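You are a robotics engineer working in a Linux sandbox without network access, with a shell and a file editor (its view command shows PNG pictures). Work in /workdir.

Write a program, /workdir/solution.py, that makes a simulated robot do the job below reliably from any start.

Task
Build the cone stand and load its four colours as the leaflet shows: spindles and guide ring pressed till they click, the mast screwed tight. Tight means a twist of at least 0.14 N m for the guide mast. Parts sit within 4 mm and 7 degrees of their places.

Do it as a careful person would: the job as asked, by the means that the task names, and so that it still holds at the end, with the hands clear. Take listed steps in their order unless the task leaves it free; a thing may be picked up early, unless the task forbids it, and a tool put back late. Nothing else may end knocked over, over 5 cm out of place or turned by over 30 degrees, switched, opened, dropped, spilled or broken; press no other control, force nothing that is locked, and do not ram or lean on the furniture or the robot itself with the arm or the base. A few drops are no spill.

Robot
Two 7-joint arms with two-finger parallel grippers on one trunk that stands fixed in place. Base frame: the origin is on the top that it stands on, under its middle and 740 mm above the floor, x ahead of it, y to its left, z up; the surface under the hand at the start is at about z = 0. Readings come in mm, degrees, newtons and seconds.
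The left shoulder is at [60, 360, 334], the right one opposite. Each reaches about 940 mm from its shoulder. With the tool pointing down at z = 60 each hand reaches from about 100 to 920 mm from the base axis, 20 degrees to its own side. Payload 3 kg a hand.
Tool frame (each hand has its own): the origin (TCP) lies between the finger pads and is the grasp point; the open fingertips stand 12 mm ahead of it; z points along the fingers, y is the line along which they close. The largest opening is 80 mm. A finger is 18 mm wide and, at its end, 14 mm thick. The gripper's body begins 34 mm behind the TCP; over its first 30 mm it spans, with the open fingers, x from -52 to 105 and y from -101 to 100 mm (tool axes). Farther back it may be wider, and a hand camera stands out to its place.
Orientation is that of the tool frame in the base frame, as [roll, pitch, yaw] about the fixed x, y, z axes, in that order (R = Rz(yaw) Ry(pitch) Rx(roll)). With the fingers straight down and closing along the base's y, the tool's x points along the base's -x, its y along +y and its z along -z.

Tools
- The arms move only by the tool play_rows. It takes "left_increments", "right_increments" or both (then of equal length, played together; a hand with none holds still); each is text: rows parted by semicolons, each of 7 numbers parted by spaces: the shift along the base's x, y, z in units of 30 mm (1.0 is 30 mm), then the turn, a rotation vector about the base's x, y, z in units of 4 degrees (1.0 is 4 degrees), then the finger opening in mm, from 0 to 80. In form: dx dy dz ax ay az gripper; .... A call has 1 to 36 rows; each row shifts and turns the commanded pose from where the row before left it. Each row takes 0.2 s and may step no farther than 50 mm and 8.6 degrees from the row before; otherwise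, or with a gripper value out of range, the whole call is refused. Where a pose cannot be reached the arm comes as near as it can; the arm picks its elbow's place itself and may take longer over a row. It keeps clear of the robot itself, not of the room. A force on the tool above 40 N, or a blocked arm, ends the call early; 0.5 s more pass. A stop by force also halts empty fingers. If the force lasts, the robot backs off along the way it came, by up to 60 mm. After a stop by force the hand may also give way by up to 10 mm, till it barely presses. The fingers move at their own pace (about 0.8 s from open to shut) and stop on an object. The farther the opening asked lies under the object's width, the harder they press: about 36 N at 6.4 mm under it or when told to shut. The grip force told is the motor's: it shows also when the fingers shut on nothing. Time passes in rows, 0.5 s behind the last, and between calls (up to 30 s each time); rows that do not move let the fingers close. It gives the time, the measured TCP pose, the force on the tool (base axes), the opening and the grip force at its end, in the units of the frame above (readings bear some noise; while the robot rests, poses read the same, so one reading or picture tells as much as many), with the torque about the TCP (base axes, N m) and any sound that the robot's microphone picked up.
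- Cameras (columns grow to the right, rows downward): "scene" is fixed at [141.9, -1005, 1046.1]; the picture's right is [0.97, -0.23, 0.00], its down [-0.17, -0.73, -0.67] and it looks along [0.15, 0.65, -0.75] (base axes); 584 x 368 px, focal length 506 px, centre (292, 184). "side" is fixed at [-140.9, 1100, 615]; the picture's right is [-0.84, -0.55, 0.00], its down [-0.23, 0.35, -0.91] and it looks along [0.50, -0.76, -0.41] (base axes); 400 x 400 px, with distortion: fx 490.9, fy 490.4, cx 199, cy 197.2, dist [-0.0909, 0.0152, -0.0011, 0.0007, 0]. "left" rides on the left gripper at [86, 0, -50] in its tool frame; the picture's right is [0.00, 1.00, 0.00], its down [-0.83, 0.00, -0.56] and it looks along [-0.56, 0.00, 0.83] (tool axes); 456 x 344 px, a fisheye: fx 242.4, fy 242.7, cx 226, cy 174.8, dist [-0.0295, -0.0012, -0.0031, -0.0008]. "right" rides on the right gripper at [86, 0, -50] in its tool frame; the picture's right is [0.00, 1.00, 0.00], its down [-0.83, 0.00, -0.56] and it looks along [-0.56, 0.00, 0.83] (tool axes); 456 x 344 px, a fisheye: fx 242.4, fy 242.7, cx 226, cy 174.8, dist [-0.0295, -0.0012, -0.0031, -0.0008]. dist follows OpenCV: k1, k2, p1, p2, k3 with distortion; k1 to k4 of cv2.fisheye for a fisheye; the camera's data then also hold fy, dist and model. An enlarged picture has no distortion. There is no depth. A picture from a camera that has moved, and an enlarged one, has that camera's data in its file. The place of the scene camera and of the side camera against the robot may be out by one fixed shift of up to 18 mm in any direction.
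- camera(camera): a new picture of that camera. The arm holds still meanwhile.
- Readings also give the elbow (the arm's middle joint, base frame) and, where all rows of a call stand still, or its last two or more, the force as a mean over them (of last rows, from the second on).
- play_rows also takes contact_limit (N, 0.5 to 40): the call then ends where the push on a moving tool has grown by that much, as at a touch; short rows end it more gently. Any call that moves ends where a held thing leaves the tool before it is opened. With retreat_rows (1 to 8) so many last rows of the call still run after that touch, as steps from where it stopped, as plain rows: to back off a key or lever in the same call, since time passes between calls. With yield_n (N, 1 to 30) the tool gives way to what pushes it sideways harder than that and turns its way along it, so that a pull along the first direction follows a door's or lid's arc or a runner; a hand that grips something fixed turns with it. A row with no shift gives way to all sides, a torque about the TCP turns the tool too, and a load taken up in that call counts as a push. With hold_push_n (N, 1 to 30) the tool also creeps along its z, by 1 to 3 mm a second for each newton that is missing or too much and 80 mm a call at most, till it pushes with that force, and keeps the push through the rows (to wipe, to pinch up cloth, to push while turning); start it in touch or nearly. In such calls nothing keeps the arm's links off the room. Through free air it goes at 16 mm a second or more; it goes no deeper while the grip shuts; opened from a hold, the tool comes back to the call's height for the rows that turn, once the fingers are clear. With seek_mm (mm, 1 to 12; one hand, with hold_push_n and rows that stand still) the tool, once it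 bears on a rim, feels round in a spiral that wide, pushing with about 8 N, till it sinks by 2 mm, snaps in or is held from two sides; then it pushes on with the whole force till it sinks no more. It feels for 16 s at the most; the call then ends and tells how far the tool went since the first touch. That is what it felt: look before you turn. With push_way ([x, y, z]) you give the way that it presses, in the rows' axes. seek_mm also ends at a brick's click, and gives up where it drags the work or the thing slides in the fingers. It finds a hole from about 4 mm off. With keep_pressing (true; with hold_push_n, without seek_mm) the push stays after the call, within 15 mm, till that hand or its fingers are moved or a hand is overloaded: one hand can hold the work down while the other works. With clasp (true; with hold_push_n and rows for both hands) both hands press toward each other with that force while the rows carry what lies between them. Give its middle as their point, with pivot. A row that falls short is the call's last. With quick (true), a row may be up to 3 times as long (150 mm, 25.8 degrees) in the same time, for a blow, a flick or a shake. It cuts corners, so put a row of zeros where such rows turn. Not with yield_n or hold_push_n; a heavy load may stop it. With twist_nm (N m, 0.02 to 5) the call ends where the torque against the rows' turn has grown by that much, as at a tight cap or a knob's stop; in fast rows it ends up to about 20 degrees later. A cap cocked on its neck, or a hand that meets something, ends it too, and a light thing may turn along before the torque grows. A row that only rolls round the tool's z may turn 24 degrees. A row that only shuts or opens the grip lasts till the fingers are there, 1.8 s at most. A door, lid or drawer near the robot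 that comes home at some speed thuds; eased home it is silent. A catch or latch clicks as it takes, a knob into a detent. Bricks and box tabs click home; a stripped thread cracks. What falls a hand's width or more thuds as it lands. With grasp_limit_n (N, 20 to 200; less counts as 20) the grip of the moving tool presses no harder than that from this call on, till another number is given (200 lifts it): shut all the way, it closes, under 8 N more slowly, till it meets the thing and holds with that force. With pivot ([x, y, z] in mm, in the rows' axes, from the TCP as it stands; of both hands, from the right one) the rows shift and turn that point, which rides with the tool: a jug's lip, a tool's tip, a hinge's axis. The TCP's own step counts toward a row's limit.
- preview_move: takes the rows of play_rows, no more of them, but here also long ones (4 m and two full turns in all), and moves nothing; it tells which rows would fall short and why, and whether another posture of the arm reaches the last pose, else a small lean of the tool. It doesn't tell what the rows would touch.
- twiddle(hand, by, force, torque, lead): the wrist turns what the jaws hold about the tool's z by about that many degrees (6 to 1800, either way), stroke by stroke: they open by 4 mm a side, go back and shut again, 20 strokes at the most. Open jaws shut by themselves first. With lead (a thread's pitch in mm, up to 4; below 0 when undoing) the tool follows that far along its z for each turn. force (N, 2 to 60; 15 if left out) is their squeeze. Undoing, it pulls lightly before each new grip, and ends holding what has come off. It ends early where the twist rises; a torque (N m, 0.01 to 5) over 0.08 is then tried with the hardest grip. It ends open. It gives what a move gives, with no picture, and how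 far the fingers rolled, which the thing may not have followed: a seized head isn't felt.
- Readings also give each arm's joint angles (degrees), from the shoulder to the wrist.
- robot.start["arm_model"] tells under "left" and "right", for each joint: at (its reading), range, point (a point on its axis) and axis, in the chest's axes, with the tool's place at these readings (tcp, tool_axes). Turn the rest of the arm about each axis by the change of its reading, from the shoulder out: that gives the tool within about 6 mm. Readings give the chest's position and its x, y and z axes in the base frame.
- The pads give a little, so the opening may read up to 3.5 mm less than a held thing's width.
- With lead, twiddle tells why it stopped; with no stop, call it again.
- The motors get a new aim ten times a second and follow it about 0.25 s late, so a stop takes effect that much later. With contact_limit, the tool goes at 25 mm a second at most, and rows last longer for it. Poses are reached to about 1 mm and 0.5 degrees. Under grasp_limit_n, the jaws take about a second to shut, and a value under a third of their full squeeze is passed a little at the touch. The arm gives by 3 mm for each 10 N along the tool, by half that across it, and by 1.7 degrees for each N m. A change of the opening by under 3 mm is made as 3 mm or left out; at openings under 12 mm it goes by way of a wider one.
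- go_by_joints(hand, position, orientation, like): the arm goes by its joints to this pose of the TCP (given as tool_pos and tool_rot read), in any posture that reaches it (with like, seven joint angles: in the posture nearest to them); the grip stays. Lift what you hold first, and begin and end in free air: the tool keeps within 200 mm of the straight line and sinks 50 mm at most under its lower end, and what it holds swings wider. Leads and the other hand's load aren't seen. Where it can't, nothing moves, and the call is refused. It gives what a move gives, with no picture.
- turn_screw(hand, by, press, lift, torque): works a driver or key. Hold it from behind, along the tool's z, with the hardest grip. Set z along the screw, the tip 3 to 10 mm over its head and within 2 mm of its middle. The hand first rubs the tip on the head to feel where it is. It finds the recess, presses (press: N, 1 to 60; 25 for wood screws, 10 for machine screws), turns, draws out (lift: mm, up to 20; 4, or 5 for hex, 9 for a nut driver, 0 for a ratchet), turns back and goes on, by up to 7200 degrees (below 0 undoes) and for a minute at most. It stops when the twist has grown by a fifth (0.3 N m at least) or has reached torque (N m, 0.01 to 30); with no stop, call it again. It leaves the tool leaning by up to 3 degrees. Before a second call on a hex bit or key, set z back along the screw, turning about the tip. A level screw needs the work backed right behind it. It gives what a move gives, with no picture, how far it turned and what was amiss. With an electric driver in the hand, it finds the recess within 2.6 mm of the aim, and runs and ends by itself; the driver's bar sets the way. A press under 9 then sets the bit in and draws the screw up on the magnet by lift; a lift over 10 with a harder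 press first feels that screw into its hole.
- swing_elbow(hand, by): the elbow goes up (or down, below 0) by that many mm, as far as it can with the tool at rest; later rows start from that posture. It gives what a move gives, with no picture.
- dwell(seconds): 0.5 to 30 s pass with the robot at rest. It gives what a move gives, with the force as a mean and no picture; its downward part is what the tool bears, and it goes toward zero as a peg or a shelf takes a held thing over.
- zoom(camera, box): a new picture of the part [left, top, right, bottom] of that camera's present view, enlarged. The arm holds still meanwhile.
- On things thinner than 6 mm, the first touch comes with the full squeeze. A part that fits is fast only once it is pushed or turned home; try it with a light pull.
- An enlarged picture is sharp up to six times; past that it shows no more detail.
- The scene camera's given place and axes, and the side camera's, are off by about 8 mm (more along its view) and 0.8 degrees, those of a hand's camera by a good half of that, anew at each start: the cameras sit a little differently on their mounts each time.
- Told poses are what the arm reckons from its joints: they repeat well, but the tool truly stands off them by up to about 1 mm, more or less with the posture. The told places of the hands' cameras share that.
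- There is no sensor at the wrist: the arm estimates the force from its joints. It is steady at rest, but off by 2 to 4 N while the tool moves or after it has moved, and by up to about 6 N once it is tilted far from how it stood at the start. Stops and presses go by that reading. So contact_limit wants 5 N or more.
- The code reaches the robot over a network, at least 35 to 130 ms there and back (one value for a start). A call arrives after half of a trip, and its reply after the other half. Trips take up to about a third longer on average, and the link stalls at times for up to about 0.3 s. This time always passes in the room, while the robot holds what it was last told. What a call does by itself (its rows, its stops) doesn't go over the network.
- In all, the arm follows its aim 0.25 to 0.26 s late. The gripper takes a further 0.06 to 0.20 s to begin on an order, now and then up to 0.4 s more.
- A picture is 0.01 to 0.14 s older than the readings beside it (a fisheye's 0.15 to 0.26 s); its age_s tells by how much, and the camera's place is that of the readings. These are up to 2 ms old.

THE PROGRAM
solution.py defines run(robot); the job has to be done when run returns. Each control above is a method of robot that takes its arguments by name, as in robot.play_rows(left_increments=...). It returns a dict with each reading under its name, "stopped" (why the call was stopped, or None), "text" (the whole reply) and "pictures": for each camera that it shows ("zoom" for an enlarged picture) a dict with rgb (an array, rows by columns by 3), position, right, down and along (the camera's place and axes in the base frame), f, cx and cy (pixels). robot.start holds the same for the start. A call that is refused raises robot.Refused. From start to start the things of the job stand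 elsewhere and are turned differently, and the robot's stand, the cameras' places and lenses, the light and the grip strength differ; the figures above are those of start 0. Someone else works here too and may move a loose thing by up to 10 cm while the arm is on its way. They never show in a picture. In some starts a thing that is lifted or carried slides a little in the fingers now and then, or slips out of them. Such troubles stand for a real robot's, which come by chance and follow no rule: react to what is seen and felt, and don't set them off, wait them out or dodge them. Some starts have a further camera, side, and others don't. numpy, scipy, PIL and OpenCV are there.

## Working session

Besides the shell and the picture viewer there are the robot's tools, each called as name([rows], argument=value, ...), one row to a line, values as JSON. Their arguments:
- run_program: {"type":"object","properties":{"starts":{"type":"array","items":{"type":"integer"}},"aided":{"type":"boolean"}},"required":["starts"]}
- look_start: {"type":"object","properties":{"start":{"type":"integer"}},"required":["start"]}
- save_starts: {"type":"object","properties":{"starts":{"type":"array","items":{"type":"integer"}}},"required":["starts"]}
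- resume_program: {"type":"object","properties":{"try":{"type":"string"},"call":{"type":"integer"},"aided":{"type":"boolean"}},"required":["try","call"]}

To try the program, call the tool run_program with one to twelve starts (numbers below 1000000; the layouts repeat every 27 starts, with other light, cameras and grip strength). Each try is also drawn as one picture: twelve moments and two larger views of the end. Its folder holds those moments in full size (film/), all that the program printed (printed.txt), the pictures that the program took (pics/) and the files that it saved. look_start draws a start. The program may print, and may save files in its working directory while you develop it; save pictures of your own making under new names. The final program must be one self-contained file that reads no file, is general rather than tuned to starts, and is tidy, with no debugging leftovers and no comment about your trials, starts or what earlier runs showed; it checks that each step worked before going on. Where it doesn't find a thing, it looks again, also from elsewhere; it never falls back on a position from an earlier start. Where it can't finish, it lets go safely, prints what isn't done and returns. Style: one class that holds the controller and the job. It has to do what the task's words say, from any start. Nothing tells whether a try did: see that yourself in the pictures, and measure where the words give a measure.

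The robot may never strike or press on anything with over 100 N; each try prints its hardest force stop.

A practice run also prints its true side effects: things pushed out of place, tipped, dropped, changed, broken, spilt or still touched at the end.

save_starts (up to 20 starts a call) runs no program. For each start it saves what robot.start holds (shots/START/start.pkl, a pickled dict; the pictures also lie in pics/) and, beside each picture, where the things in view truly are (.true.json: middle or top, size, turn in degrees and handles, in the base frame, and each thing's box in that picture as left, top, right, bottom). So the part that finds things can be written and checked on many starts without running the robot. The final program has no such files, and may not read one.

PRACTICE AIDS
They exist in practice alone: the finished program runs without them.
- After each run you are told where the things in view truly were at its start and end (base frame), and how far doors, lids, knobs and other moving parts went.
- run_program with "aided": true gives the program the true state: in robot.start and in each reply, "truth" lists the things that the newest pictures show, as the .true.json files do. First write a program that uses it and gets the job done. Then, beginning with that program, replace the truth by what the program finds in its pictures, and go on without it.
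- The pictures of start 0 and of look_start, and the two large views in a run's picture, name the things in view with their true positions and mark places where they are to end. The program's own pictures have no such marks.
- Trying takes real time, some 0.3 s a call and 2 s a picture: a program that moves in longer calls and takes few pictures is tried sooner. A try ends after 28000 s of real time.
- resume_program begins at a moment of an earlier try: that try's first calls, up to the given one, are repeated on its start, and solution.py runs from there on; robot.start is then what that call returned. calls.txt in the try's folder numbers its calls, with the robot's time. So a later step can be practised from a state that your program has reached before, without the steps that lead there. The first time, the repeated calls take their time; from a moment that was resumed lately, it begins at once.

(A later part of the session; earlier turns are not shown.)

```bash
cd /workdir && cat src/20_move.py src/30_see.py
```

```text
    # ------------------------------------------------------------------ motion

    @staticmethod
    def other(hand):
        return HANDS[1 - HANDS.index(hand)]

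    def between(self, hand, start, end, shares, swing):
        """Poses on a straight leg, or on a swing round the arm's own axis that the wrist can follow."""
        shares = np.asarray(shares, float)[:, None]
        if not swing:
            return start + shares * np.r_[end[:3] - start[:3], self.wrap(end[3] - start[3]), end[4] - start[4]]
        arm = self.arms[hand]
        first, last = (np.array([self.apart(p, arm.foot), self.bearing(p[:3] - arm.foot), p[2],
                                 self.wrist_roll(hand, p), p[4]]) for p in (start, end))
        reach, bearing, height, roll, lean = (first + shares * (last - first)).T
        return np.c_[arm.foot[0] + reach * np.cos(np.radians(bearing)), arm.foot[1] + reach * np.sin(np.radians(bearing)),
                     height, bearing + 180 - arm.side * roll, lean]

    def steps_needed(self, hand, start, end, swing, shift, turn):
        change = np.diff(self.between(hand, start, end, np.linspace(0, 1, 9), swing), axis=0)
        return 8 * max(np.linalg.norm(change[:, :3], axis=1).max() / shift,
                       np.linalg.norm(change[:, 3:], axis=1).max() / turn)

    def rows(self, hand, rows, **options):
        """Plays rows of (shift, rotation vector), minding the commanded pose."""
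        arm = self.arms[hand]
        text = ";".join(" ".join("%.5f" % value for value in (*(shift / 30), *(turn / 4), arm.opening))
                        for shift, turn in rows)
        reply = self.call("play_rows", **{hand + "_increments": text}, **options)
        place, axes = arm.aim
        for shift, turn in rows:
            place, axes = place + shift, Rotation.from_rotvec(turn, degrees=True).as_matrix() @ axes
        now = self.measured(hand)
        followed = np.linalg.norm(now[0] - place) < 2 and np.abs(now[1] - axes).max() < 0.03
        arm.aim = (place, axes) if followed and not reply["stopped"] and "hold_push_n" not in options else now
        if self.warned_of_loss(reply):
            self.check_grip(hand)
        return reply

    @staticmethod
    def warned_of_loss(reply):
        return "left the tool" in (reply["stopped"] or "")

    def rest(self, hand, count=1, **options):
        return self.rows(hand, [(np.zeros(3), np.zeros(3))] * count, **options)

    def set_opening(self, hand, opening):
        self.arms[hand].opening = float(np.clip(opening, 0, 80))
        self.rest(hand, 2)

    def leg(self, hand, goal, swing=False, speed=40.0):
        """A move through free air, which has to get there."""
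        if not self.glide(hand, goal, swing, speed)["stopped"] and not self.arrived(hand, goal):
            if np.linalg.norm(self.pose(hand)[:3] - goal[:3]) < 15:
                self.glide(hand, goal)
        if not self.arrived(hand, goal):
            raise self.Trouble("the %s hand did not get to its pose" % hand)

    def glide(self, hand, goal, swing=False, speed=40.0, **options):
        """One eased move toward a pose."""
        arm, start = self.arms[hand], self.pose(hand)
        start[:3] = arm.aim[0]
        needed = self.steps_needed(hand, start, goal, swing, speed, 7.0)
        count = int(np.ceil(needed)) + 1
        if count > 2 and "contact_limit" not in options:
            pace = np.minimum(np.minimum(np.arange(1, count + 2), np.arange(count + 1, 0, -1)) / 2.5, 1)
        else:
            pace = np.ones(count)
        poses = self.between(hand, start, goal, np.cumsum(pace) / pace.sum(), swing)
        skew = Rotation.from_matrix(arm.aim[1] @ self.axes(start).T).as_rotvec()
        place, axes = arm.aim
        rows = []
        for number, pose in enumerate(poses, 1):
            turned = Rotation.from_rotvec(skew * (1 - number / len(poses))).as_matrix() @ self.axes(pose)
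            rows.append((pose[:3] - place, Rotation.from_matrix(turned @ axes.T).as_rotvec(degrees=True)))
            place, axes = pose[:3], turned
        for first in range(0, len(rows), MAX_ROWS):
            reply = self.rows(hand, rows[first:first + MAX_ROWS], **options)
            if reply["stopped"]:
                break
        if self.warned_of_loss(reply) and not self.arrived(hand, goal):
            return self.glide(hand, goal, swing, speed, **options)
        return reply

    def arrived(self, hand, goal):
        place, axes = self.measured(hand)
        return np.linalg.norm(place - goal[:3]) < 4 and np.abs(axes - self.axes(goal)).max() < 0.05

    def stand_off(self, hand, pose, height):
        """The pose at this height, drawn away from the other arm's column and eased till it is well in reach."""
        arm, result = self.arms[hand], self.raised(pose, height - pose[2])
        outward, from_other = ((pose[:3] - self.arms[one].foot)[:2] for one in (hand, self.other(hand)))
        if height > pose[2] + 60:
            result[4] = np.clip(pose[4], -25, 22)
            result[:2] += max(0, 290 - np.linalg.norm(from_other)) * self.unit(self.unit(from_other) - self.unit(outward))
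        for _ in range(8 * (height > pose[2] + 30)):
            angles, wrist = self.solve(hand, result), result[:3] - 215 * self.axes(result)[:, 2]
            if (angles is not None and 42 < angles[3] < 168 and self.joint_room(hand, angles).min() > 4
                    and wrist[0] < SHELF[0] - 160):
                break
            result[:2] += np.clip(430 - self.apart(result, arm.foot), -20, 20) * self.unit(outward)
            result[4] *= 0.85
        return result

    def route(self, hand, start, angles, goal, spheres, load=None):
        """The lowest clear way: its legs (pose, swing) and the joint angles at its end.

        It passes over the height of the cones, which may have been moved, unless it leads from slab to slab.
        """
        arm, lowest = self.arms[hand], CARRY_FLOOR + 90
        if load is not None:
            hang = max((load[:, 3] - load[:, :3] @ self.axes(pose)[2]).max() for pose in (start, goal))
            lowest = hang + (SLAB_FLOOR if self.ground(start[None, :3]) and self.ground(goal[None, :3]) else CARRY_FLOOR)
        if self.apart(goal, start) < 15 and abs(self.wrap(goal[3] - start[3])) < 20:
            gap, end = self.sweep(hand, self.between(hand, start, goal, np.linspace(0.25, 1, 4), False), angles,
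                                  spheres, arm.opening, load)
            if gap > 2:
                return [(goal, False)], end
        best = None
        for height in np.arange(max(lowest, min(start[2], goal[2])), 470, 30.0):
            if height < max(start[2], goal[2]) - 100:
                continue
            over_start = self.stand_off(hand, start, max(height, start[2]))
            over_goal = self.stand_off(hand, goal, max(height, goal[2]))
            legs = [(over_start, False), (over_goal, True), (goal, False)]
            if np.any(over_goal[[0, 1, 4]] != goal[[0, 1, 4]]):
                legs.insert(2, (self.raised(goal, 30), False))
            if np.any(over_start[[0, 1, 4]] != start[[0, 1, 4]]):
                legs.insert(0, (self.raised(start, 30), False))
            here, end, slack, used = start, angles, np.inf, []
            for pose, swing in legs:
                needed = self.steps_needed(hand, here, pose, swing, 22.0, 10.0)
                if needed > 0.05:
                    shares = np.linspace(0, 1, int(needed) + 2)[1:]
                    gap, end = self.sweep(hand, self.between(hand, here, pose, shares, swing), end, spheres,
                                          arm.opening, load)
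                    slack = min(slack, gap - 12 if swing else gap - 1)
                    used.append((pose, swing))
                    if end is None:
                        break
                here = pose
            if slack > 0:
                return used, end
            if slack > -6 and (best is None or slack > best[0]):
                best = (slack, used, end)
        return best[1:] if best else (None, None)

    def travel(self, hand, goal):
        """Takes a hand, and what it holds, to a pose by a clear way."""
        arm = self.arms[hand]
        self.unpark(hand)
        load = self.load(arm.held)
        spheres = self.surroundings(hand)
        legs, _ = self.route(hand, self.pose(hand), self.joints(hand), goal, spheres, load)
        if legs is None and load is None:
            self.withdraw(hand)
            legs, _ = self.route(hand, self.pose(hand), self.joints(hand), goal, spheres)
        if legs is None:
            raise self.Trouble("there is no clear way for the %s hand" % hand)
        for pose, swing in legs:
            self.leg(hand, pose, swing, 42.0 if load is None else 30.0)
            if swing and load is None:
                self.straighten(hand)

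    def load(self, held):
        """The spheres of what a hand holds, in its tool frame, with room for it to slide."""
        if held is None:
            return None
        return np.vstack([self.placed(held.thing.kind, held.foot - slide * held.axis, held.axis)
                          for slide in (0, SLIDE_ROOM)])

    def by_joints(self, hand, angles, place, axes):
        self.call("go_by_joints", hand=hand, position=[float(v) for v in place], like=[float(v) for v in angles],
                  orientation=Rotation.from_matrix(axes).as_euler("xyz", degrees=True).tolist())
        self.arms[hand].aim = self.measured(hand)

    def straighten(self, hand):
        """Brings an elbow that has wandered sideways back up, in free air."""
        pose = self.raised(self.pose(hand), 15)
        angles = self.solve(hand, pose)
        if angles is None or np.abs(angles - self.joints(hand)).max() < 20:
            return
        arm = self.arms[hand]
        if self.clearance(hand, angles, pose, self.surroundings(hand), arm.opening, self.load(arm.held)) > 15:
            with contextlib.suppress(self.Trouble):
                self.by_joints(hand, angles, pose[:3], self.axes(pose))

    def home(self, hand, bearing=0.0):
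        """A pose high over the table, in easy reach, at this bearing outward from the arm's axis."""
        arm = self.arms[hand]
        direction = -arm.side * bearing
        return np.array([*(arm.foot + self.yawed(direction) @ [460, 0, 370]), direction + 180, 0.0])

    def withdraw(self, hand):
        """Lifts the hand out of where it is and takes it home."""
        pose, home = self.pose(hand), self.home(hand)
        if pose[2] < 300:
            self.glide(hand, self.raised(pose, 30), contact_limit=15)
            self.glide(hand, self.stand_off(hand, pose, 300.0))
        self.straighten(hand)
        if not self.glide(hand, home, swing=True)["stopped"] and not self.arrived(hand, home) and self.pose(hand)[2] > 240:
            self.by_joints(hand, self.solve(hand, home), home[:3], self.axes(home))
        self.straighten(hand)

    def parked_angles(self, hand, point):
        """The idle posture: hand swung outward, the shoulder's narrow side facing the point."""
        arm = self.arms[hand]
        facing = float(np.clip(arm.side * self.bearing(point - arm.foot), -30, 70))
        if arm.facing is not None and (abs(facing - arm.facing) < 8 or self.apart(point, arm.foot) > 380):
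            facing = arm.facing
        return np.array([facing, -12, -75 - facing, 112, 0, 70, 0])

    def park(self, hand, point):
        """Gets an arm out of the way of work at this point."""
        arm = self.arms[hand]
        angles = self.parked_angles(hand, point)
        if arm.facing is None:
            self.travel(hand, self.home(hand, 75))
        if arm.facing != angles[0]:
            self.by_joints(hand, angles, *self.forward(hand, angles)[:2])
            arm.facing = angles[0]

    def unpark(self, hand):
        arm = self.arms[hand]
        if arm.facing is not None:
            pose = self.home(hand, 75)
            self.by_joints(hand, self.solve(hand, pose), pose[:3], self.axes(pose))
            arm.facing = None


    # ------------------------------------------------------------------ pictures

    def look(self, hand, point=None, radius=None):
        """A view from a hand's camera: all that it sees, or enlarged round a point."""
        if not self.settled:
            self.call("dwell", seconds=0.7)
        if point is None:
            return self.view(hand, self.call("camera", camera=hand)["pictures"][hand])
        arm, (place, turn) = self.arms[hand], self.measured(hand)
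        whole = SimpleNamespace(lens=arm.lens, eye=place + turn @ arm.mount[0], axes=turn @ arm.mount[1])
        half = max(38.0, arm.lens["f"] * np.arctan(radius / np.linalg.norm(point - whole.eye)))
        size = np.array(arm.lens["rgb"].shape[1::-1])
        half = min(half, size.min() / 2)
        middle = np.clip(self.project(whole, point), half, size - half)
        box = [int(value) for value in (*(middle - half), *(middle + half))]
        return self.view(hand, self.call("zoom", camera=hand, box=box)["pictures"]["zoom"])

    def view(self, hand, picture):
        arm, rgb = self.arms[hand], picture["rgb"].astype(np.float32)
        if arm.white is None:
            pixels = rgb[20:220, 80:-80].reshape(-1, 3)
            arm.white = np.median(pixels[pixels.sum(1) > np.median(pixels.sum(1))], axis=0)
        colour = cv2.GaussianBlur(rgb, (0, 0), 0.8) / arm.white
        if picture.get("model") == "fisheye":
            arm.exposure = np.clip(np.percentile(colour[10:250, 50:-50].min(2), 82), 0.7, 1.5)
        view = SimpleNamespace(hand=hand, lens=picture, tool=self.measured(hand), opening=self.state[hand + "_width"],
                               hsv=cv2.cvtColor(colour / np.float32(arm.exposure), cv2.COLOR_RGB2HSV),
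                               tone=np.log(rgb + 15), slopes={}, tints={})
        view.eye, view.axes = self.camera_place(view, arm.camera_error)
        return view

    @staticmethod
    def camera_place(view, error):
        """The camera's place and axes, put right by its error (shift, turn) in the tool frame."""
        lens, turn = view.lens, view.tool[1]
        axes = np.array([lens["right"], lens["down"], lens["along"]]).T
        return (np.array(lens["position"]) + turn @ error[:3],
                Rotation.from_rotvec(turn @ error[3:], degrees=True).as_matrix() @ axes)

    @staticmethod
    def project(view, points):
        lens, local = view.lens, (points - view.eye) @ view.axes
        if lens.get("model") == "fisheye":
            aside = np.maximum(np.linalg.norm(local[..., :2], axis=-1), 1e-9)
            angle = np.minimum(np.arctan2(aside, local[..., 2]), 1.5)
            scale = angle * np.polyval([*lens["dist"][::-1], 1], angle ** 2) / aside
        else:
            scale = 1 / np.maximum(local[..., 2], 1e-3)
        return local[..., :2] * scale[..., None] * [lens["f"], lens.get("fy", lens["f"])] + [lens["cx"], lens["cy"]]

    @staticmethod
    def sample(image, pixels):
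        parts = np.array_split(np.clip(pixels, -1e4, 1e4).astype(np.float32), len(pixels) // 30000 + 1)
< truncated lines 284-297 >
... those of the points that are in sight."""
        values = self.sample(self.tint(view, name), self.project(view, points)[None])[0]
        seen = self.in_sight(view, points)
        return float(values[seen].mean()) if seen.any() else 0.0

    def in_sight(self, view, points):
        """Which points lie in the picture, with no finger before them."""
        pixels, (place, turn) = self.project(view, points), view.tool
        seen = np.all((pixels > 3) & (pixels < np.array(view.tone.shape[1::-1]) - 4), axis=-1)
        eye = (view.eye - place) @ turn
        rays = (points - view.eye) @ turn
        rays = np.where(np.abs(rays) < 1e-9, 1e-9, rays)
        for low, high in self.hand_boxes(view.opening)[[0, -4, -3, -2, -1]]:
            first, second = (low - eye) / rays, (high - eye) / rays
            enters, leaves = np.minimum(first, second).max(-1), np.maximum(first, second).min(-1)
            seen &= ~((enters < leaves) & (enters > 0) & (enters < 1))
        return seen

    def shown(self, view, edges, without=()):
        """Those edge points that are in sight, with no known thing before them."""
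        spheres, held = self.standing(without), self.arms[view.hand].held
        if held is not None and not self.among(held.thing, without):
            spheres = np.vstack([spheres, self.placed(held.thing.kind, *self.carried(held, *view.tool))])
        rays, offsets = edges[:, :3] - view.eye, spheres[:, :3] - view.eye
        lengths = (rays ** 2).sum(1)[:, None]
        share = rays @ offsets.T / lengths
        hidden = ((offsets ** 2).sum(1) - share ** 2 * lengths < spheres[:, 3] ** 2) & (share > 0) & (share < 0.98)
        return edges[self.in_sight(view, edges[:, :3]) & ~hidden.any(1)]

    def blot_known(self, view, name):
        """Wipes a colour out of a view wherever a known thing shows."""
        image, spheres = self.tint(view, name), self.standing()
        radii = view.lens["f"] * (spheres[:, 3] + 1.5) / np.linalg.norm(spheres[:, :3] - view.eye, axis=1)
        for pixel, radius in zip(self.project(view, spheres[:, :3]), radii):
            cv2.circle(image, tuple(int(value) for value in pixel.round()), int(round(radius)), 0, -1)

    def spots(self, views, tint, heights, half, yaws=(0,), count=4):
        """The best places (x, y, yaw, z) for a level patch of a colour that all the views show.

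        The patch is a disc of this radius, or a rectangle of these half sides.
        """
        step = 2.0
        reach = int(np.linalg.norm(half) / step + 8)
        patch = step * (np.indices((2 * reach + 1, 2 * reach + 1)).transpose(1, 2, 0) - reach)
        kernels = []
        for yaw in yaws:
            outside = (np.linalg.norm(patch, axis=-1) - half if np.isscalar(half)
                       else (np.abs(patch @ self.yawed(yaw)[:2, :2]) - half).max(-1))
            inner, band = outside <= 0, (outside > 3) & (outside < 14)
            kernels.append(inner / inner.sum() - 0.8 * band / band.sum())
        xs, ys = np.meshgrid(*(np.arange(low, high, step) for low, high in TABLE), indexing="ij")
        best, where = np.zeros(xs.shape, np.float32), np.zeros((*xs.shape, 2))
        for height in heights:
            level, chart = np.dstack([xs, ys, np.full(xs.shape, height)]), np.ones(xs.shape, np.float32)
            for view in views:
                chart = np.minimum(chart, self.sample(self.tint(view, tint), self.project(view, level)))
            for view in views:
                chart[chart > 0] *= self.in_sight(view, level[chart > 0])
            for yaw, kernel in zip(yaws, kernels):
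                score = cv2.filter2D(chart, -1, kernel)
                where[score > best] = yaw, height
                best = np.maximum(best, score)
        found = []
        while len(found) < count and best.max() > 0.08:
            i, j = np.unravel_index(best.argmax(), best.shape)
            found.append(np.array([xs[i, j], ys[i, j], *where[i, j]]))
            cv2.circle(best, (int(j), int(i)), int(max(1.4 * np.min(half), 20) / step), 0, -1)
        return found

    def rim_spots(self, views, heights, count):
        """The best places (x, y, yaw, z) for the rims of a level pad, whose grey alone is too like a shadow."""
        rims = np.vstack([self.circle(np.zeros(3), radius, points) for radius, points in ((28, 22), (9, 8))])
        points = np.stack(np.meshgrid(*(np.arange(low, high, 4.0) for low, high in TABLE), heights), -1).reshape(-1, 3)
        for view in views:
            points = points[np.linalg.norm((points - view.eye)[:, :2], axis=1) < 1.5 * (view.eye - points)[:, 2]]
            points = points[self.in_sight(view, points)]
            if len(points):
                grey = self.sample(self.tint(view, "felt"), self.project(view, points[:, None] + 0.65 * rims[:22:4, :3]))
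                points = points[grey.mean(1) > 0.35]
        scores = np.ones(len(points))
        for view in views if len(points) else ():
            blur = 1.8 * view.lens["f"] / view.eye[2]
            scores *= self.edge_strength(view, points[:, None] + rims[:, :3], rims[:, 3:], blur).mean(1)
        found = []
        while len(found) < count and scores.max(initial=0) > 0.2 ** len(views):
            best = points[scores.argmax()]
            found.append(np.array([*best[:2], 0, best[2]]))
            scores[np.linalg.norm((points - best)[:, :2], axis=1) < 25] = 0
        return found

    # ------------------------------------------------------------------ fitting edges

    def edge_strength(self, view, points, directions, blur):
        """How clearly the picture has an edge along each direction at each point, from 0 to 1."""
        blur = round(1.2 * 1.4 ** max(0, round(np.log(blur / 1.2) / np.log(1.4))), 2)
        if blur not in view.slopes:
            soft = cv2.GaussianBlur(view.tone, (0, 0), blur) * (0.31 * np.hypot(blur, 1.0))
            view.slopes[blur] = cv2.Sobel(soft, -1, 1, 0), cv2.Sobel(soft, -1, 0, 1)
        pixels = self.project(view, points)
        along = self.unit(self.project(view, points + 0.1 * directions) - pixels)
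        across_x, across_y = (self.sample(slope, pixels) for slope in view.slopes[blur])
        cos, sin = along[..., :1], along[..., 1:]
        strength = np.maximum(np.linalg.norm(across_y * cos - across_x * sin, axis=-1)
                              - np.linalg.norm(across_x * cos + across_y * sin, axis=-1), 0)
        return strength / (strength + 0.1)

    def match(self, sights, pivot, freedoms, reluctance=0.0):
        """Moves model edges onto the pictures'. Each sight is a view with its edges (point, direction).

        Each freedom is the largest shift and turn about the pivot that is tried, as six numbers. With reluctance,
        a larger move has to fit the better. Returns the shift, the turn and how well the edges fit, from 0 to 1.
        """
        sights = [(view, edges) for view, edges in sights if len(edges) >= 8]
        if not sights:
            return np.zeros(3), np.eye(3), 0.0
        freedoms, size = np.array(freedoms, float), len(freedoms)

        def moved(edges, amounts):
            twists = amounts @ freedoms
            turns = Rotation.from_rotvec(twists[:, 3:], degrees=True).as_matrix().transpose(0, 2, 1)
            return pivot + twists[:, None, :3] + (edges[:, :3] - pivot) @ turns, edges[:, 3:] @ turns

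        def scores(amounts, blur):
            strengths = np.hstack([self.edge_strength(view, *moved(edges, amounts), blur) for view, edges in sights])
            return strengths.mean(1) - reluctance * (amounts ** 2).sum(1)

        def sways(view, edges):
            pixels = self.project(view, edges[:, :3])
            across = self.unit(self.project(view, edges[:, :3] + 0.1 * edges[:, 3:]) - pixels)[:, ::-1] * [1, -1]
            return ((self.project(view, moved(edges, 0.01 * np.eye(size))[0]) - pixels) * across).sum(-1) * 100

        sway = np.hstack([sways(*sight) for sight in sights])
        spans = np.maximum(np.sqrt((sway ** 2).mean(1)), 1.0)
        coarse = 1.2
        while np.prod(2 * np.ceil(spans / coarse) + 1) > 3400:
            coarse *= 1.05
        grid = np.array(list(itertools.product(*(np.linspace(-1, 1, 2 * int(np.ceil(span / coarse)) + 1)
                                                 for span in spans))))
        values, vectors = np.linalg.eigh(sway @ sway.T / sway.shape[1])
        around = np.array([one for one in itertools.product((0, -1, 1), repeat=size) if np.count_nonzero(one) < 3])
        around = around @ (vectors / np.sqrt(values + 4)).T
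        ranking, best = scores(grid, 0.9 * coarse), (-1.0, None)
        for _ in range(4):
            amounts, step = grid[ranking.argmax()], coarse / 1.5
            ranking[np.abs((grid - amounts) * spans).max(1) < 2.5 * coarse] = -1
            while step > 0.12:
                trials = np.clip(amounts + step * around, -1, 1)
                results = scores(trials, max(1.2, step))
                amounts = trials[results.argmax()]
                step *= 0.5 if results.argmax() == 0 else 0.93
            best = max(best, (results.max(), amounts), key=lambda entry: entry[0])
        twist = best[1] @ freedoms
        return twist[:3], Rotation.from_rotvec(twist[3:], degrees=True).as_matrix(), float(best[0])

    @staticmethod
    def level_freedoms(shift, turn=0.0, lift=0.0):
        rows = [[shift, 0, 0, 0, 0, 0], [0, shift, 0, 0, 0, 0], [0, 0, lift, 0, 0, 0], [0, 0, 0, 0, 0, turn]]
        return [row for row in rows if any(row)]

    def line(self, start, end, count):
        """Edge points (point, direction) on a line."""
        start, end = np.asarray(start, float), np.asarray(end, float)
        shares = (np.arange(count)[:, None] + 0.5) / count
        return np.c_[start + shares * (end - start), np.tile(self.unit(end - start), (count, 1))]

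    @staticmethod
    def circle(middle, radius, count):
        """Edge points on a level circle."""
        angles = 2 * np.pi * np.arange(count) / count
        cos, sin, zero = np.cos(angles), np.sin(angles), np.zeros(count)
        return np.c_[middle + radius * np.c_[cos, sin, zero], -sin, cos, zero]

    def slab_edges(self, name, slab, eye=None):
        """The top edges and the empty holes of the plate or the block, and its lower edges that face an eye."""
        shape = SLABS[name]
        edges = [self.circle(self.on(slab, hole, shape["top"]), HOLE_RADIUS, 16) for hole in self.empty_holes(name)]
        corners = np.array([[1, 1], [-1, 1], [-1, -1], [1, -1]]) * shape["half"]
        for first, second in zip(corners, np.roll(corners, -1, axis=0)):
            count = int(np.linalg.norm(second - first) / 8)
            middle = self.on(slab, (first + second) / 2, 0)
            faces_eye = eye is not None and (eye - middle)[:2] @ (middle - slab)[:2] > 0
            edges += [self.line(self.on(slab, first, z), self.on(slab, second, z), count)
                      for z in ((shape["top"], 0) if faces_eye else (shape["top"],))]
        return np.vstack(edges)

    @staticmethod
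    def radius(kind, height):
        radii, heights = np.array(PARTS[kind]["outline"], float).T
        return np.interp(height, heights, radii, left=0, right=0)

    @staticmethod
    def middle(kind, foot, axis):
        return foot + PARTS[kind]["outline"][-1][1] / 2 * axis

    def part_edges(self, kind, foot, axis, eye):
        """The rims and flanks of a round part that show from the eye."""
        part, frame = PARTS[kind], self.frame_along(axis)
        outline, local = np.array(part["outline"], float), (eye - foot) @ frame
        edges = [self.circle(z * UP, radius, int(12 + 1.4 * radius)) for radius, z in part["rims"]]
        for (r0, z0), (r1, z1) in zip(outline, outline[1:]):
            share = (r0 + (r1 - r0) * (local[2] - z0) / max(z1 - z0, 1e-9)) / np.linalg.norm(local[:2])
            if z1 - z0 > 4 and abs(share) < 1:
                for angle in np.arctan2(local[1], local[0]) + np.array([1, -1]) * np.arccos(share):
                    out = np.array([np.cos(angle), np.sin(angle), 0])
                    edges.append(self.line(r0 * out + z0 * UP, r1 * out + z1 * UP, int(np.clip((z1 - z0) / 2.5, 2, 20))))
        if kind == "ring":
            wire = self.circle(HOOP_HEIGHT * UP, HOOP_RADIUS, 72)
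            aside = np.c_[HOOP_WIRE * self.unit(np.cross(wire[:, 3:], wire[:, :3] - local)), np.zeros((len(wire), 3))]
            edges += [wire + aside, wire - aside]
        edges = np.vstack(edges)
        rays = edges[:, None, :3] + np.geomspace(1, 190, 45)[:, None] * self.unit(local - edges[:, :3])[:, None]
        edges = edges[~np.any(np.linalg.norm(rays[..., :2], axis=2) < self.radius(kind, rays[..., 2]) - 0.25, axis=1)]
        return np.c_[foot + edges[:, :3] @ frame.T, edges[:, 3:] @ frame.T]

    def fit_part(self, views, thing, foot, axis, freedoms, pivot=None, least_shown=0.4, reluctance=0.0, seen_above=-99):
        """The foot and axis of a part near a guess, and how well its edges fit. A gripped pad is an oval."""
        pivot = foot if pivot is None else pivot
        if thing.place is not None:
            seen_above = max(seen_above, SLABS[thing.place.slab]["top"] - 0.5)
        for scale in (1.0, 0.25):
            sights, count = [], 0
            for view in views:
                edges = self.part_edges(thing.kind, foot, axis, view.eye)
                if thing.kind == "pad" and self.holder(thing):
                    closing, squash = view.tool[1][:, 1], 1 - view.opening / (2 * self.radius("pad", 0))
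                    edges[:, :3] -= squash * np.outer((edges[:, :3] - foot) @ closing, closing)
                edges = edges[edges[:, 2] > seen_above]
                sights.append((view, self.shown(view, edges, [thing])))
                count += len(edges)
            shift, turn, score = self.match(sights, pivot, scale * np.array(freedoms, float), reluctance * scale)
            foot, axis, pivot = pivot + shift + turn @ (foot - pivot), turn @ axis, pivot + shift
        return foot, axis, score * min(1.0, sum(len(edges) for _, edges in sights) / max(count, 1) / least_shown)

    def fit_slab(self, view, name, slab, shift, turn):
        """The place of the plate or the block near a guess, and how well its edges fit."""
        edges = self.slab_edges(name, slab, view.eye)
        shown = self.shown(view, edges)
        moved, turned, score = self.match([(view, shown)], self.on(slab, (0, 0), 0), self.level_freedoms(shift, turn))
        return slab + [*moved[:2], self.bearing(turned[:, 0])], score * min(1.0, len(shown) / len(edges) / 0.25)

    def fit_hole(self, view, middle, shift):
        """The middle of a hole near a guess, and how well its rim fits."""
        rim = self.shown(view, self.circle(middle, HOLE_RADIUS, 32))
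        moved, _, score = self.match([(view, rim)], middle, self.level_freedoms(shift))
        return middle + moved, score * min(1.0, len(rim) / 16)
```

```bash
cd /workdir && cat src/40_find.py
```

```text
    # ------------------------------------------------------------------ the plate, the block and the leaflet

    def empty_holes(self, name):
        taken = [thing.place.point for thing in self.things if thing.place is not None and thing.place.slab == name]
        return [hole for hole in SLABS[name]["holes"] if hole not in taken]

    def slot(self, kind, hole):
        """The place of a pin in a hole of the block."""
        return self.new_place("block", hole, SLABS["block"]["top"], PIN_IN_BLOCK[kind])

    def put(self, thing, place):
        """Notes that a part rests in this place."""
        thing.place, thing.foot, thing.axis = place, self.at(place, place.home), UP

    def move_slab(self, name, slab):
        """Notes where a slab lies, and with it the parts on it."""
        self.slabs[name] = slab
        for thing in self.things:
            if thing.place is not None and thing.place.slab == name:
                thing.foot = self.at(thing.place, thing.foot[2])

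    def measure_slab(self, view, name):
        """Refines a slab's place from its top edges, its holes and the pins that stand in it."""
        slab = self.slabs[name]
        groups = [self.shown(view, self.slab_edges(name, slab))]
        for thing in self.things:
            if thing.kind in PIN_IN_BLOCK and thing.place is not None and thing.place.slab == name:
                edges = self.part_edges(thing.kind, thing.foot, UP, view.eye)
                groups.append(self.shown(view, edges[edges[:, 2] >= SLABS[name]["top"]], [thing]))
        shift, turn, score = self.match([(view, np.vstack(groups))], self.on(slab, (0, 0), 0), self.level_freedoms(7, 2.5))
        if score > GOOD_FIT:
            self.move_slab(name, slab + [*shift[:2], self.bearing(turn[:, 0])])

    def face_plate(self, view, slab):
        """The plate turned so that its yellow label is at its front, or None if that is not clear."""
        label = [(-87, y) for y in range(-32, 33, 4)]
        turned = [np.array([*slab[:2], self.wrap(slab[2] + turn)]) for turn in (0, 90, 180, 270)]
        yellow = [self.tint_at(view, "yellow", np.array([self.on(one, point, SLABS["plate"]["top"]) for point in label]))
                  for one in turned]
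        return turned[int(np.argmax(yellow))] if max(yellow) > 0.15 and sorted(yellow)[2] < max(yellow) / 2 else None

    def find_slab(self, views, name):
        """Looks for the plate or the block: all over the table, or round where it was."""
        shape, before, best = SLABS[name], self.slabs[name], (GOOD_FIT, None)
        tint, period, reach = ("teal", 90, (25, 12)) if name == "plate" else ("brown", 180, (18, 6))
        for view in views:
            for spot in self.spots([view], tint, [shape["top"]], shape["half"], range(0, period, 6), 2):
                slab, score = self.fit_slab(view, name, spot[:3], *reach)
                if before is not None:
                    slab[2] = before[2] + self.wrap(slab[2] - before[2], period)
                elif name == "plate":
                    slab = self.face_plate(view, slab)
                if slab is not None and score > best[0] and (before is None or self.apart(slab, before) < MOVED_AT_MOST):
                    best = (score, slab)
        if best[1] is not None:
            self.move_slab(name, best[1])
        return best[1] is not None

    def sort_pins(self, views):
        """Tells which hole of the block holds the mast; the spindles stand in the others."""
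        mast, *spindles = [thing for thing in self.things if thing.kind in PIN_IN_BLOCK]

        def score(hole):
            self.put(mast, self.slot("mast", hole))
            return sum(self.fit_part([view], mast, mast.foot, UP, self.level_freedoms(8), seen_above=110)[2]
                       for view in views)

        first = max(SLABS["block"]["holes"], key=score)
        for pin, hole in zip([mast, *spindles], sorted(SLABS["block"]["holes"], key=lambda hole: self.apart(hole, first))):
            self.put(pin, self.slot(pin.kind, hole))

    def fit_panel(self, view, sheet, shift, turn):
        """The leaflet's place from the dark square of its view from above."""
        corners = PANEL_MIDDLE + PANEL_HALF * np.array([[1, 1], [-1, 1], [-1, -1], [1, -1], [1, 1]])
        points = [self.on_sheet(sheet, *corner) for corner in corners]
        edges = np.vstack([self.line(start, end, 20) for start, end in zip(points, points[1:])])
        pivot, seen = self.on_sheet(sheet, *PANEL_MIDDLE), self.in_sight(view, edges[:, :3])
        moved, turned, score = self.match([(view, edges[seen])], pivot, self.level_freedoms(shift, turn))
        origin = pivot + moved + turned @ (self.on_sheet(sheet, 0, 0) - pivot)
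        return np.array([*origin[:2], sheet[2] + self.bearing(turned[:, 0])]), score * min(1.0, seen.mean() / 0.7)

    def read_panel(self, view, sheet):
        """The colour at each corner of the plate as the panel shows it, or None if it is not clear."""
        ring = np.vstack([self.circle(np.zeros(3), radius, 16)[:, :2] for radius in (6.5, 8, 9.5)])
        shares = np.array([[self.tint_at(view, colour, np.array([
            self.on_sheet(sheet, *point) for point in PANEL_MIDDLE + PANEL_SCALE * np.array([-y, x]) + ring]))
            for colour in COLOURS] for x, y in CORNERS])
        order = shares.argmax(1)
        clear = len(set(order)) == len(COLOURS) and np.all(shares.max(1) > 0.04 + 2 * np.sort(shares, axis=1)[:, -2])
        front = np.array([self.on_sheet(sheet, *(PANEL_MIDDLE + [x, 3.5 - PANEL_HALF])) for x in range(-14, 15, 2)])
        return [COLOURS[index] for index in order] if clear and self.tint_at(view, "yellow", front) > 0.1 else None

    def read_leaflet(self, view):
        """Finds the leaflet in a view that the hand still has, and reads the cones' places off it."""
        middle, plate, guesses = self.on_sheet(np.zeros(3), *PANEL_MIDDLE), self.slabs["plate"], []
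        for spot in self.spots([view], "teal", [middle[2]], (PANEL_HALF, PANEL_HALF), range(-40, 41, 10), 12):
            if plate is None or self.apart(spot, plate) > 130:
                origin = spot[:2] - (self.yawed(spot[2]) @ middle)[:2]
                guesses.append(self.fit_panel(view, np.array([*origin, spot[2]]), 16, 25))
        for sheet, score in sorted(guesses, key=lambda guess: -guess[1])[:2]:
            if score > GOOD_FIT:
                close = self.look(view.hand, self.on_sheet(sheet, *PANEL_MIDDLE), 75)
                sheet, score = self.fit_panel(close, sheet, 6, 8)
                colours = self.read_panel(close, sheet) if score > GOOD_FIT else None
                if colours:
                    self.slabs["sheet"], self.colour_plan = sheet, colours
                    return

    # ------------------------------------------------------------------ finding the parts

    def coloured(self, view, thing, foot, axis):
        """How well a part in this place would show its colour, from 0 to 1."""
        frame = self.frame_along(axis)
        toward = self.unit(((view.eye - foot) @ frame) * [1, 1, 0])
        skin = np.vstack([self.circle(height * UP, radius, 16)[:, :3] for radius, height in PARTS[thing.kind]["skin"]])
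        near_side = self.unit(skin * [1, 1, 0]) @ toward > 0.3
        return self.tint_at(view, thing.tint, foot + skin[near_side] @ frame.T)

    def recognise(self, views, thing, foot, axis, freedoms):
        """Fits a part near a guess; the score counts only if the colour is right as well."""
        foot, axis, score = self.fit_part(views, thing, foot, axis, freedoms, self.middle(thing.kind, foot, axis))
        return foot, axis, score * min(1.0, np.mean([self.coloured(view, thing, foot, axis) for view in views]) / 0.15)

    def candidates(self, views, thing, heights, count):
        """The points at these heights, clear of the robot, where the views may show a part."""
        patch, bases = PARTS[thing.kind]["patch"], [np.zeros(3)] + [arm.foot for arm in self.arms.values()]
        if thing.kind == "pad":
            spots = self.rim_spots(views, heights, count)
        else:
            spots = self.spots(views, thing.tint, heights, patch, (0,) if np.isscalar(patch) else range(0, 180, 15), count)
        return [spot[[0, 1, 3]] for spot in spots if min(self.apart(spot, base) for base in bases) > 100]

    def sightings(self, views, thing):
        """The places (score, foot) where all these views show a part like this one standing on the table."""
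        part, found = PARTS[thing.kind], []
        height = np.mean(part["skin"], axis=0)[1]
        for spot in self.candidates(views, thing, [height], 6 if thing.kind == "pad" else 3):
            foot, _, score = self.recognise(views, thing, np.array([*spot[:2], 0]), UP,
                                            self.level_freedoms(25 if thing.kind == "cone" else 12))
            slant = min(self.apart(foot, view.eye) / view.eye[2] for view in views)
            if (score > part["sure"] and slant < (1.1 if thing.kind == "pad" else 1.5)
                    and not self.ground(self.circle(foot, 18, 8)[:, :3])):
                found.append((score - 0.1 * slant, foot))
        return found

    def find_standing(self, groups, things):
        """Looks in groups of views for these parts standing on the table; those that are not seen keep their places."""
        seen, missing = {}, list(things)
        for thing in sorted(things, key=lambda thing: thing.kind == "pad"):
            if thing.name not in seen:
                seen[thing.name] = [sighting for views in groups for sighting in self.sightings(views, thing)]
            taken = [other.foot for other in self.things if other.foot is not None and not self.among(other, missing)]
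            for _, foot in sorted(seen[thing.name], key=lambda sighting: -sighting[0]):
                if (all(self.apart(foot, place) > 40 for place in taken)
                        and (thing.foot is None or self.apart(foot, thing.foot) < MOVED_AT_MOST)):
                    thing.foot, thing.axis = foot, UP
                    missing = [other for other in missing if other is not thing]
                    break
        return not missing

    def lowest(self, kind, foot, axis):
        """The height of a part's lowest point."""
        circles = PARTS[kind]["outline"] + [(HOOP_RADIUS, HOOP_HEIGHT)] * (kind == "ring")
        return foot[2] + min(height * axis[2] - radius * np.hypot(*axis[:2]) for radius, height in circles)

    def attitudes(self, views, thing, point):
        """The ways (score, foot, axis) in which a part may rest if its colour shows near this point, the best first."""
        part, ways = PARTS[thing.kind], []
        height = np.mean(part["skin"], axis=0)[1]
        shifts = np.array(list(itertools.product((-10, -5, 0, 5, 10), (-10, -5, 0, 5, 10), (-14, -7, 0, 7, 14))), float)
        for tilt in np.radians(part["tilts"]):
            for bearing in np.linspace(0, 360, int(np.sin(tilt) * (14 + height / 2.2)) + 1, endpoint=False):
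                axis = self.yawed(bearing) @ [np.sin(tilt), 0, np.cos(tilt)]
                feet = point - height * axis + shifts
                feet = feet[feet[:, 2] + self.lowest(thing.kind, np.zeros(3), axis) > -5]
                scores = np.zeros(len(feet))
                for view in views if len(feet) else ():
                    edges = self.part_edges(thing.kind, np.zeros(3), axis, view.eye - feet.mean(0))[::2]
                    blur = 1.5 * view.lens["f"] / np.linalg.norm(point - view.eye)
                    scores += self.edge_strength(view, feet[:, None] + edges[:, :3], edges[:, 3:], blur).mean(1)
                    scores += 0.2 * self.coloured(view, thing, feet[scores.argmax()], axis)
                ways += [(scores.max(), feet[scores.argmax()], axis)] if len(feet) else []
        return sorted(ways, key=lambda way: -way[0])

    def tips(self, axis, turn):
        """The freedoms of a part to tip any way."""
        return np.c_[np.zeros((2, 3)), turn * self.frame_along(axis).T[:2]].tolist()

    def fit_freely(self, views, thing, foot, axis):
        """Recognises a part in views from two sides, free to shift and to tip. It has to rest on something."""
        for shift, turn in ((5, 10), (2, 4)):
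            foot, axis, score = self.recognise(views, thing, foot, axis,
                                               self.level_freedoms(shift, lift=shift) + self.tips(axis, turn))
        lowest = self.lowest(thing.kind, foot, axis)
        propped = self.gap(self.placed(thing.kind, foot, axis), self.part_spheres()) < 6
        return foot, axis, score * (lowest > -4 and (lowest < 30 or propped))

    def find_fallen(self, hand, thing, point):
        """Looks closely, from two sides, for a part that lies in any attitude near a point."""
        part = PARTS[thing.kind]
        views = self.look_round(hand, point, max(part["frame"], np.mean(part["skin"], axis=0)[1]) + 28)
        fits = [self.fit_freely(views, thing, foot, axis)
                for _, foot, axis in (self.attitudes(views, thing, point)[:6] if len(views) == 2 else ())]
        foot, axis, score = max(fits, key=lambda fit: fit[2], default=(None, UP, 0))
        if score > part["sure"] + 0.05:
            stands = self.tilt(axis) < 6 and abs(foot[2] - self.ground(foot[None])) < 3
            thing.foot, thing.axis = foot, UP if stands else axis
            self.settle(thing)
        return thing.foot is not None

    def settle(self, thing):
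        """Notes it if a part that was found stands in the block, or on a free seat of its kind."""
        if self.tilt(thing.axis) > 15:
            return
        for hole in self.empty_holes("block") if thing.kind in PIN_IN_BLOCK else ():
            if self.apart(thing.foot, self.on(self.slabs["block"], hole, 0)) < 6:
                self.put(thing, self.slot(thing.kind, hole))
        for other in self.things:
            seat = other.goal
            if (other.name == thing.name and other.place is not seat and thing.foot[2] < seat.entry - 1
                    and self.apart(thing.foot, self.at(seat, 0)) < 6):
                thing.goal, other.goal = seat, thing.goal
                return self.put(thing, seat)

    def look_round(self, hand, point, radius=None):
        """Views down on a point from two sides, as far as the hand can get there; with a radius, enlarged."""
        arm, views = self.arms[hand], []
        outward, spheres = self.bearing(point - arm.foot), self.surroundings(hand)
        arm.opening = 80.0
        for aside in (-75, 75):
            for height, lean in itertools.product((200, 250, 300, 350), (25, 10, 0, 38)):
                place = point + self.yawed(outward) @ [4 * lean - 60, aside, 0]
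                pose = np.array([*place[:2], height + 30 * (radius is None), outward + 180, lean])
                if self.sweep(hand, [pose], None, spheres, arm.opening)[0] > 20:
                    with contextlib.suppress(self.Trouble):
                        self.travel(hand, pose)
                        views.append(self.look(hand, None if radius is None else point, radius))
                    break
        return views

    def search(self, thing):
        """Looks for a part whose place is not known: first round where it was lost, then over the whole table."""
        first = [] if thing.lost_at is None else [thing.lost_at[:2]] * 2
        stations = sorted(SEARCH_STATIONS, key=lambda station: self.apart(station, (first or SEARCH_STATIONS)[0]))
        inspected = []
        for number, station in enumerate(first + stations):
            point = np.array([*station, 0.0])
            hand = min(HANDS, key=lambda hand: abs(self.apart(point, self.arms[hand].foot) - 430)
                       + (self.arms[hand].facing is not None) * (-120 if number == 1 else 120))
            self.park(self.other(hand), point)
            views = self.look_round(hand, point)
            if views and thing.kind not in PIN_IN_BLOCK and self.find_standing([views], [thing]):
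                return
            for view in views:
                self.blot_known(view, thing.tint)
            for spot in self.candidates(views, thing, FALLEN_HEIGHTS, 8)[:3] if len(views) == 2 else ():
                if not any(used == hand and np.linalg.norm(spot - old) < 15 for used, old in inspected):
                    inspected.append((hand, spot))
                    if self.find_fallen(hand, thing, spot):
                        return
        raise self.Stuck("the %s was not found" % thing.name)

    def forget(self, thing, point):
        thing.foot, thing.place, thing.lost_at = None, None, point

    def refresh(self, view):
        """Checks that what lies round the hand is where it was, and finds it anew if not."""
        here = view.tool[0]
        for name in SLABS:
            slab = self.slabs[name]
            if self.apart(slab, here) < 190:
                seen, score = self.fit_slab(view, name, slab, 14, 6)
                if score < GOOD_FIT:
                    self.find_slab([view], name)
                elif self.apart(seen, slab) > 5 or abs(seen[2] - slab[2]) > 2:
                    self.move_slab(name, seen)
                if self.apart(self.slabs[name], here) < 125:
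                    self.measure_slab(view, name)
        self.find_standing([[view]], [
            thing for thing in self.things
            if thing.foot is not None and thing.place is None and thing.kind not in PIN_IN_BLOCK
            and self.tilt(thing.axis) == 0 and self.apart(thing.foot, here) < (170 if thing.kind == "pad" else 260)
            and self.recognise([view], thing, thing.foot, UP, self.level_freedoms(10))[2] < PARTS[thing.kind]["sure"]])

    # ------------------------------------------------------------------ survey and calibration

    def take_stock(self, views):
        """Takes in whatever of the job is not yet known."""
        if self.slabs["plate"] is None:
            self.find_slab(views, "plate")
        if self.slabs["block"] is None and self.find_slab(views, "block"):
            self.sort_pins(views)
        for view in views:
            if self.colour_plan is None:
                self.read_leaflet(view)
        self.find_standing([[view] for view in views],
                           [thing for thing in self.things if thing.foot is None and thing.kind not in PIN_IN_BLOCK])

    def survey(self):
        """Looks over the table with both hands, and from further places while anything is missing."""
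        for hand in HANDS:
            x, y = self.pose(hand)[:2]
            self.leg(hand, np.array([min(x, 440), y, 360, 180, 0]))
        for x, aside, z, lean in ((380, 240, 340, 20), (400, 330, 380, 25), (400, 170, 360, 5), (330, 400, 360, 30)):
            for hand in HANDS:
                self.leg(hand, np.array([x, -aside * self.arms[hand].side, z, 180, lean], float), swing=True)
            self.overviews += [self.look(hand) for hand in HANDS]
            self.take_stock(self.overviews[-2:])
            missing = [name for name, slab in self.slabs.items() if slab is None]
            if not missing and all(thing.foot is not None for thing in self.things):
                return
        if missing:
            raise self.Trouble("the %s was not found" % " or the ".join(missing))

    def review(self):
        """Goes over the survey's views again, now that the cameras are calibrated."""
        for view in self.overviews:
            view.eye, view.axes = self.camera_place(view, self.arms[view.hand].camera_error)
        for thing in self.things:
            self.forget(thing, thing.foot)
        self.find_slab(self.overviews, "block")
        self.sort_pins(self.overviews)
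        self.take_stock(self.overviews)

    def sight_holes(self, hand, roll, lean):
        """A view of the plate with the wrist so turned, and the pixels of the holes that show in it."""
        arm, top = self.arms[hand], SLABS["plate"]["top"]
        middle, spheres = self.on(self.slabs["plate"], (0, 0), top), self.surroundings(hand)
        heading = self.bearing(middle - arm.foot) + 180 - arm.side * roll
        for height in (130, 160, 190, 220, 250):
            pose = np.array([*middle[:2], height, heading, lean])
            if self.sweep(hand, [pose], None, spheres, arm.opening)[0] > 25:
                break
        else:
            return None, []
        self.travel(hand, pose)
        view = self.look(hand, middle, 105)
        return view, self.hole_pixels(view)

    def hole_pixels(self, view):
        """The plate's holes that show clearly, each with its pixel. The camera may be nearer or farther than told."""
        plate, top = self.slabs["plate"], SLABS["plate"]["top"]
        middle, edges = self.on(plate, (0, 0), top), self.shown(view, self.slab_edges("plate", plate))
        along_view = [*(26 * self.unit(middle - view.eye)), 0, 0, 0]
        shift, turn, _ = self.match([(view, edges)], middle, [*self.level_freedoms(22, 4), along_view])
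        fits = [(hole, *self.fit_hole(view, middle + shift + turn @ (self.on(plate, hole, top) - middle), 6))
                for hole in SLABS["plate"]["holes"]]
        return [(hole, self.project(view, point)) for hole, point, score in fits if score > 0.8]

    def calibrate(self, hand):
        """Finds how the hand's camera truly sits, from the plate's holes seen with the wrist turned several ways.

        The unknowns are the camera's error, the plate's place and, for each view, how far the arm is off.
        """
        def misses(values):
            rows = [0.04 * values[:3], 0.4 * values[3:6], 0.25 * values[9:]]
            for (view, holes), offset in zip(sighted, values[9:].reshape(-1, 3)):
                view.eye, view.axes = self.camera_place(view, values[:6])
                for hole, pixel in holes:
                    point = self.on(values[6:9], hole, SLABS["plate"]["top"]) + offset
                    rows.append((self.project(view, point) - pixel) * np.linalg.norm(point - view.eye) / view.lens["f"])
            return np.concatenate(rows)

        self.park(self.other(hand), self.on(self.slabs["plate"], (0, 0), 0))
        sighted = [self.sight_holes(hand, roll, lean) for roll, lean in ((0, 25), (70, 0), (-20, -18), (-100, 25), (-170, 0))]
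        sighted = [(view, holes) for view, holes in sighted if holes]
        if sum(len(holes) for _, holes in sighted) >= 14:
            guess = np.r_[np.zeros(6), self.slabs["plate"], np.zeros(3 * len(sighted))]
            fit = least_squares(misses, guess, loss="soft_l1", f_scale=0.4)
            if np.percentile(np.abs(fit.fun), 85) < 0.8 and np.abs(fit.x[9:]).max() < 5:
                self.arms[hand].camera_error = fit.x[:6]
                return self.move_slab("plate", fit.x[6:9])
        self.travel(hand, np.array([*self.slabs["plate"][:2], 300, self.pose(hand)[3], 20]))
        self.find_slab([self.look(hand)], "plate")
        raise self.Trouble("the %s camera could not be calibrated" % hand)
```

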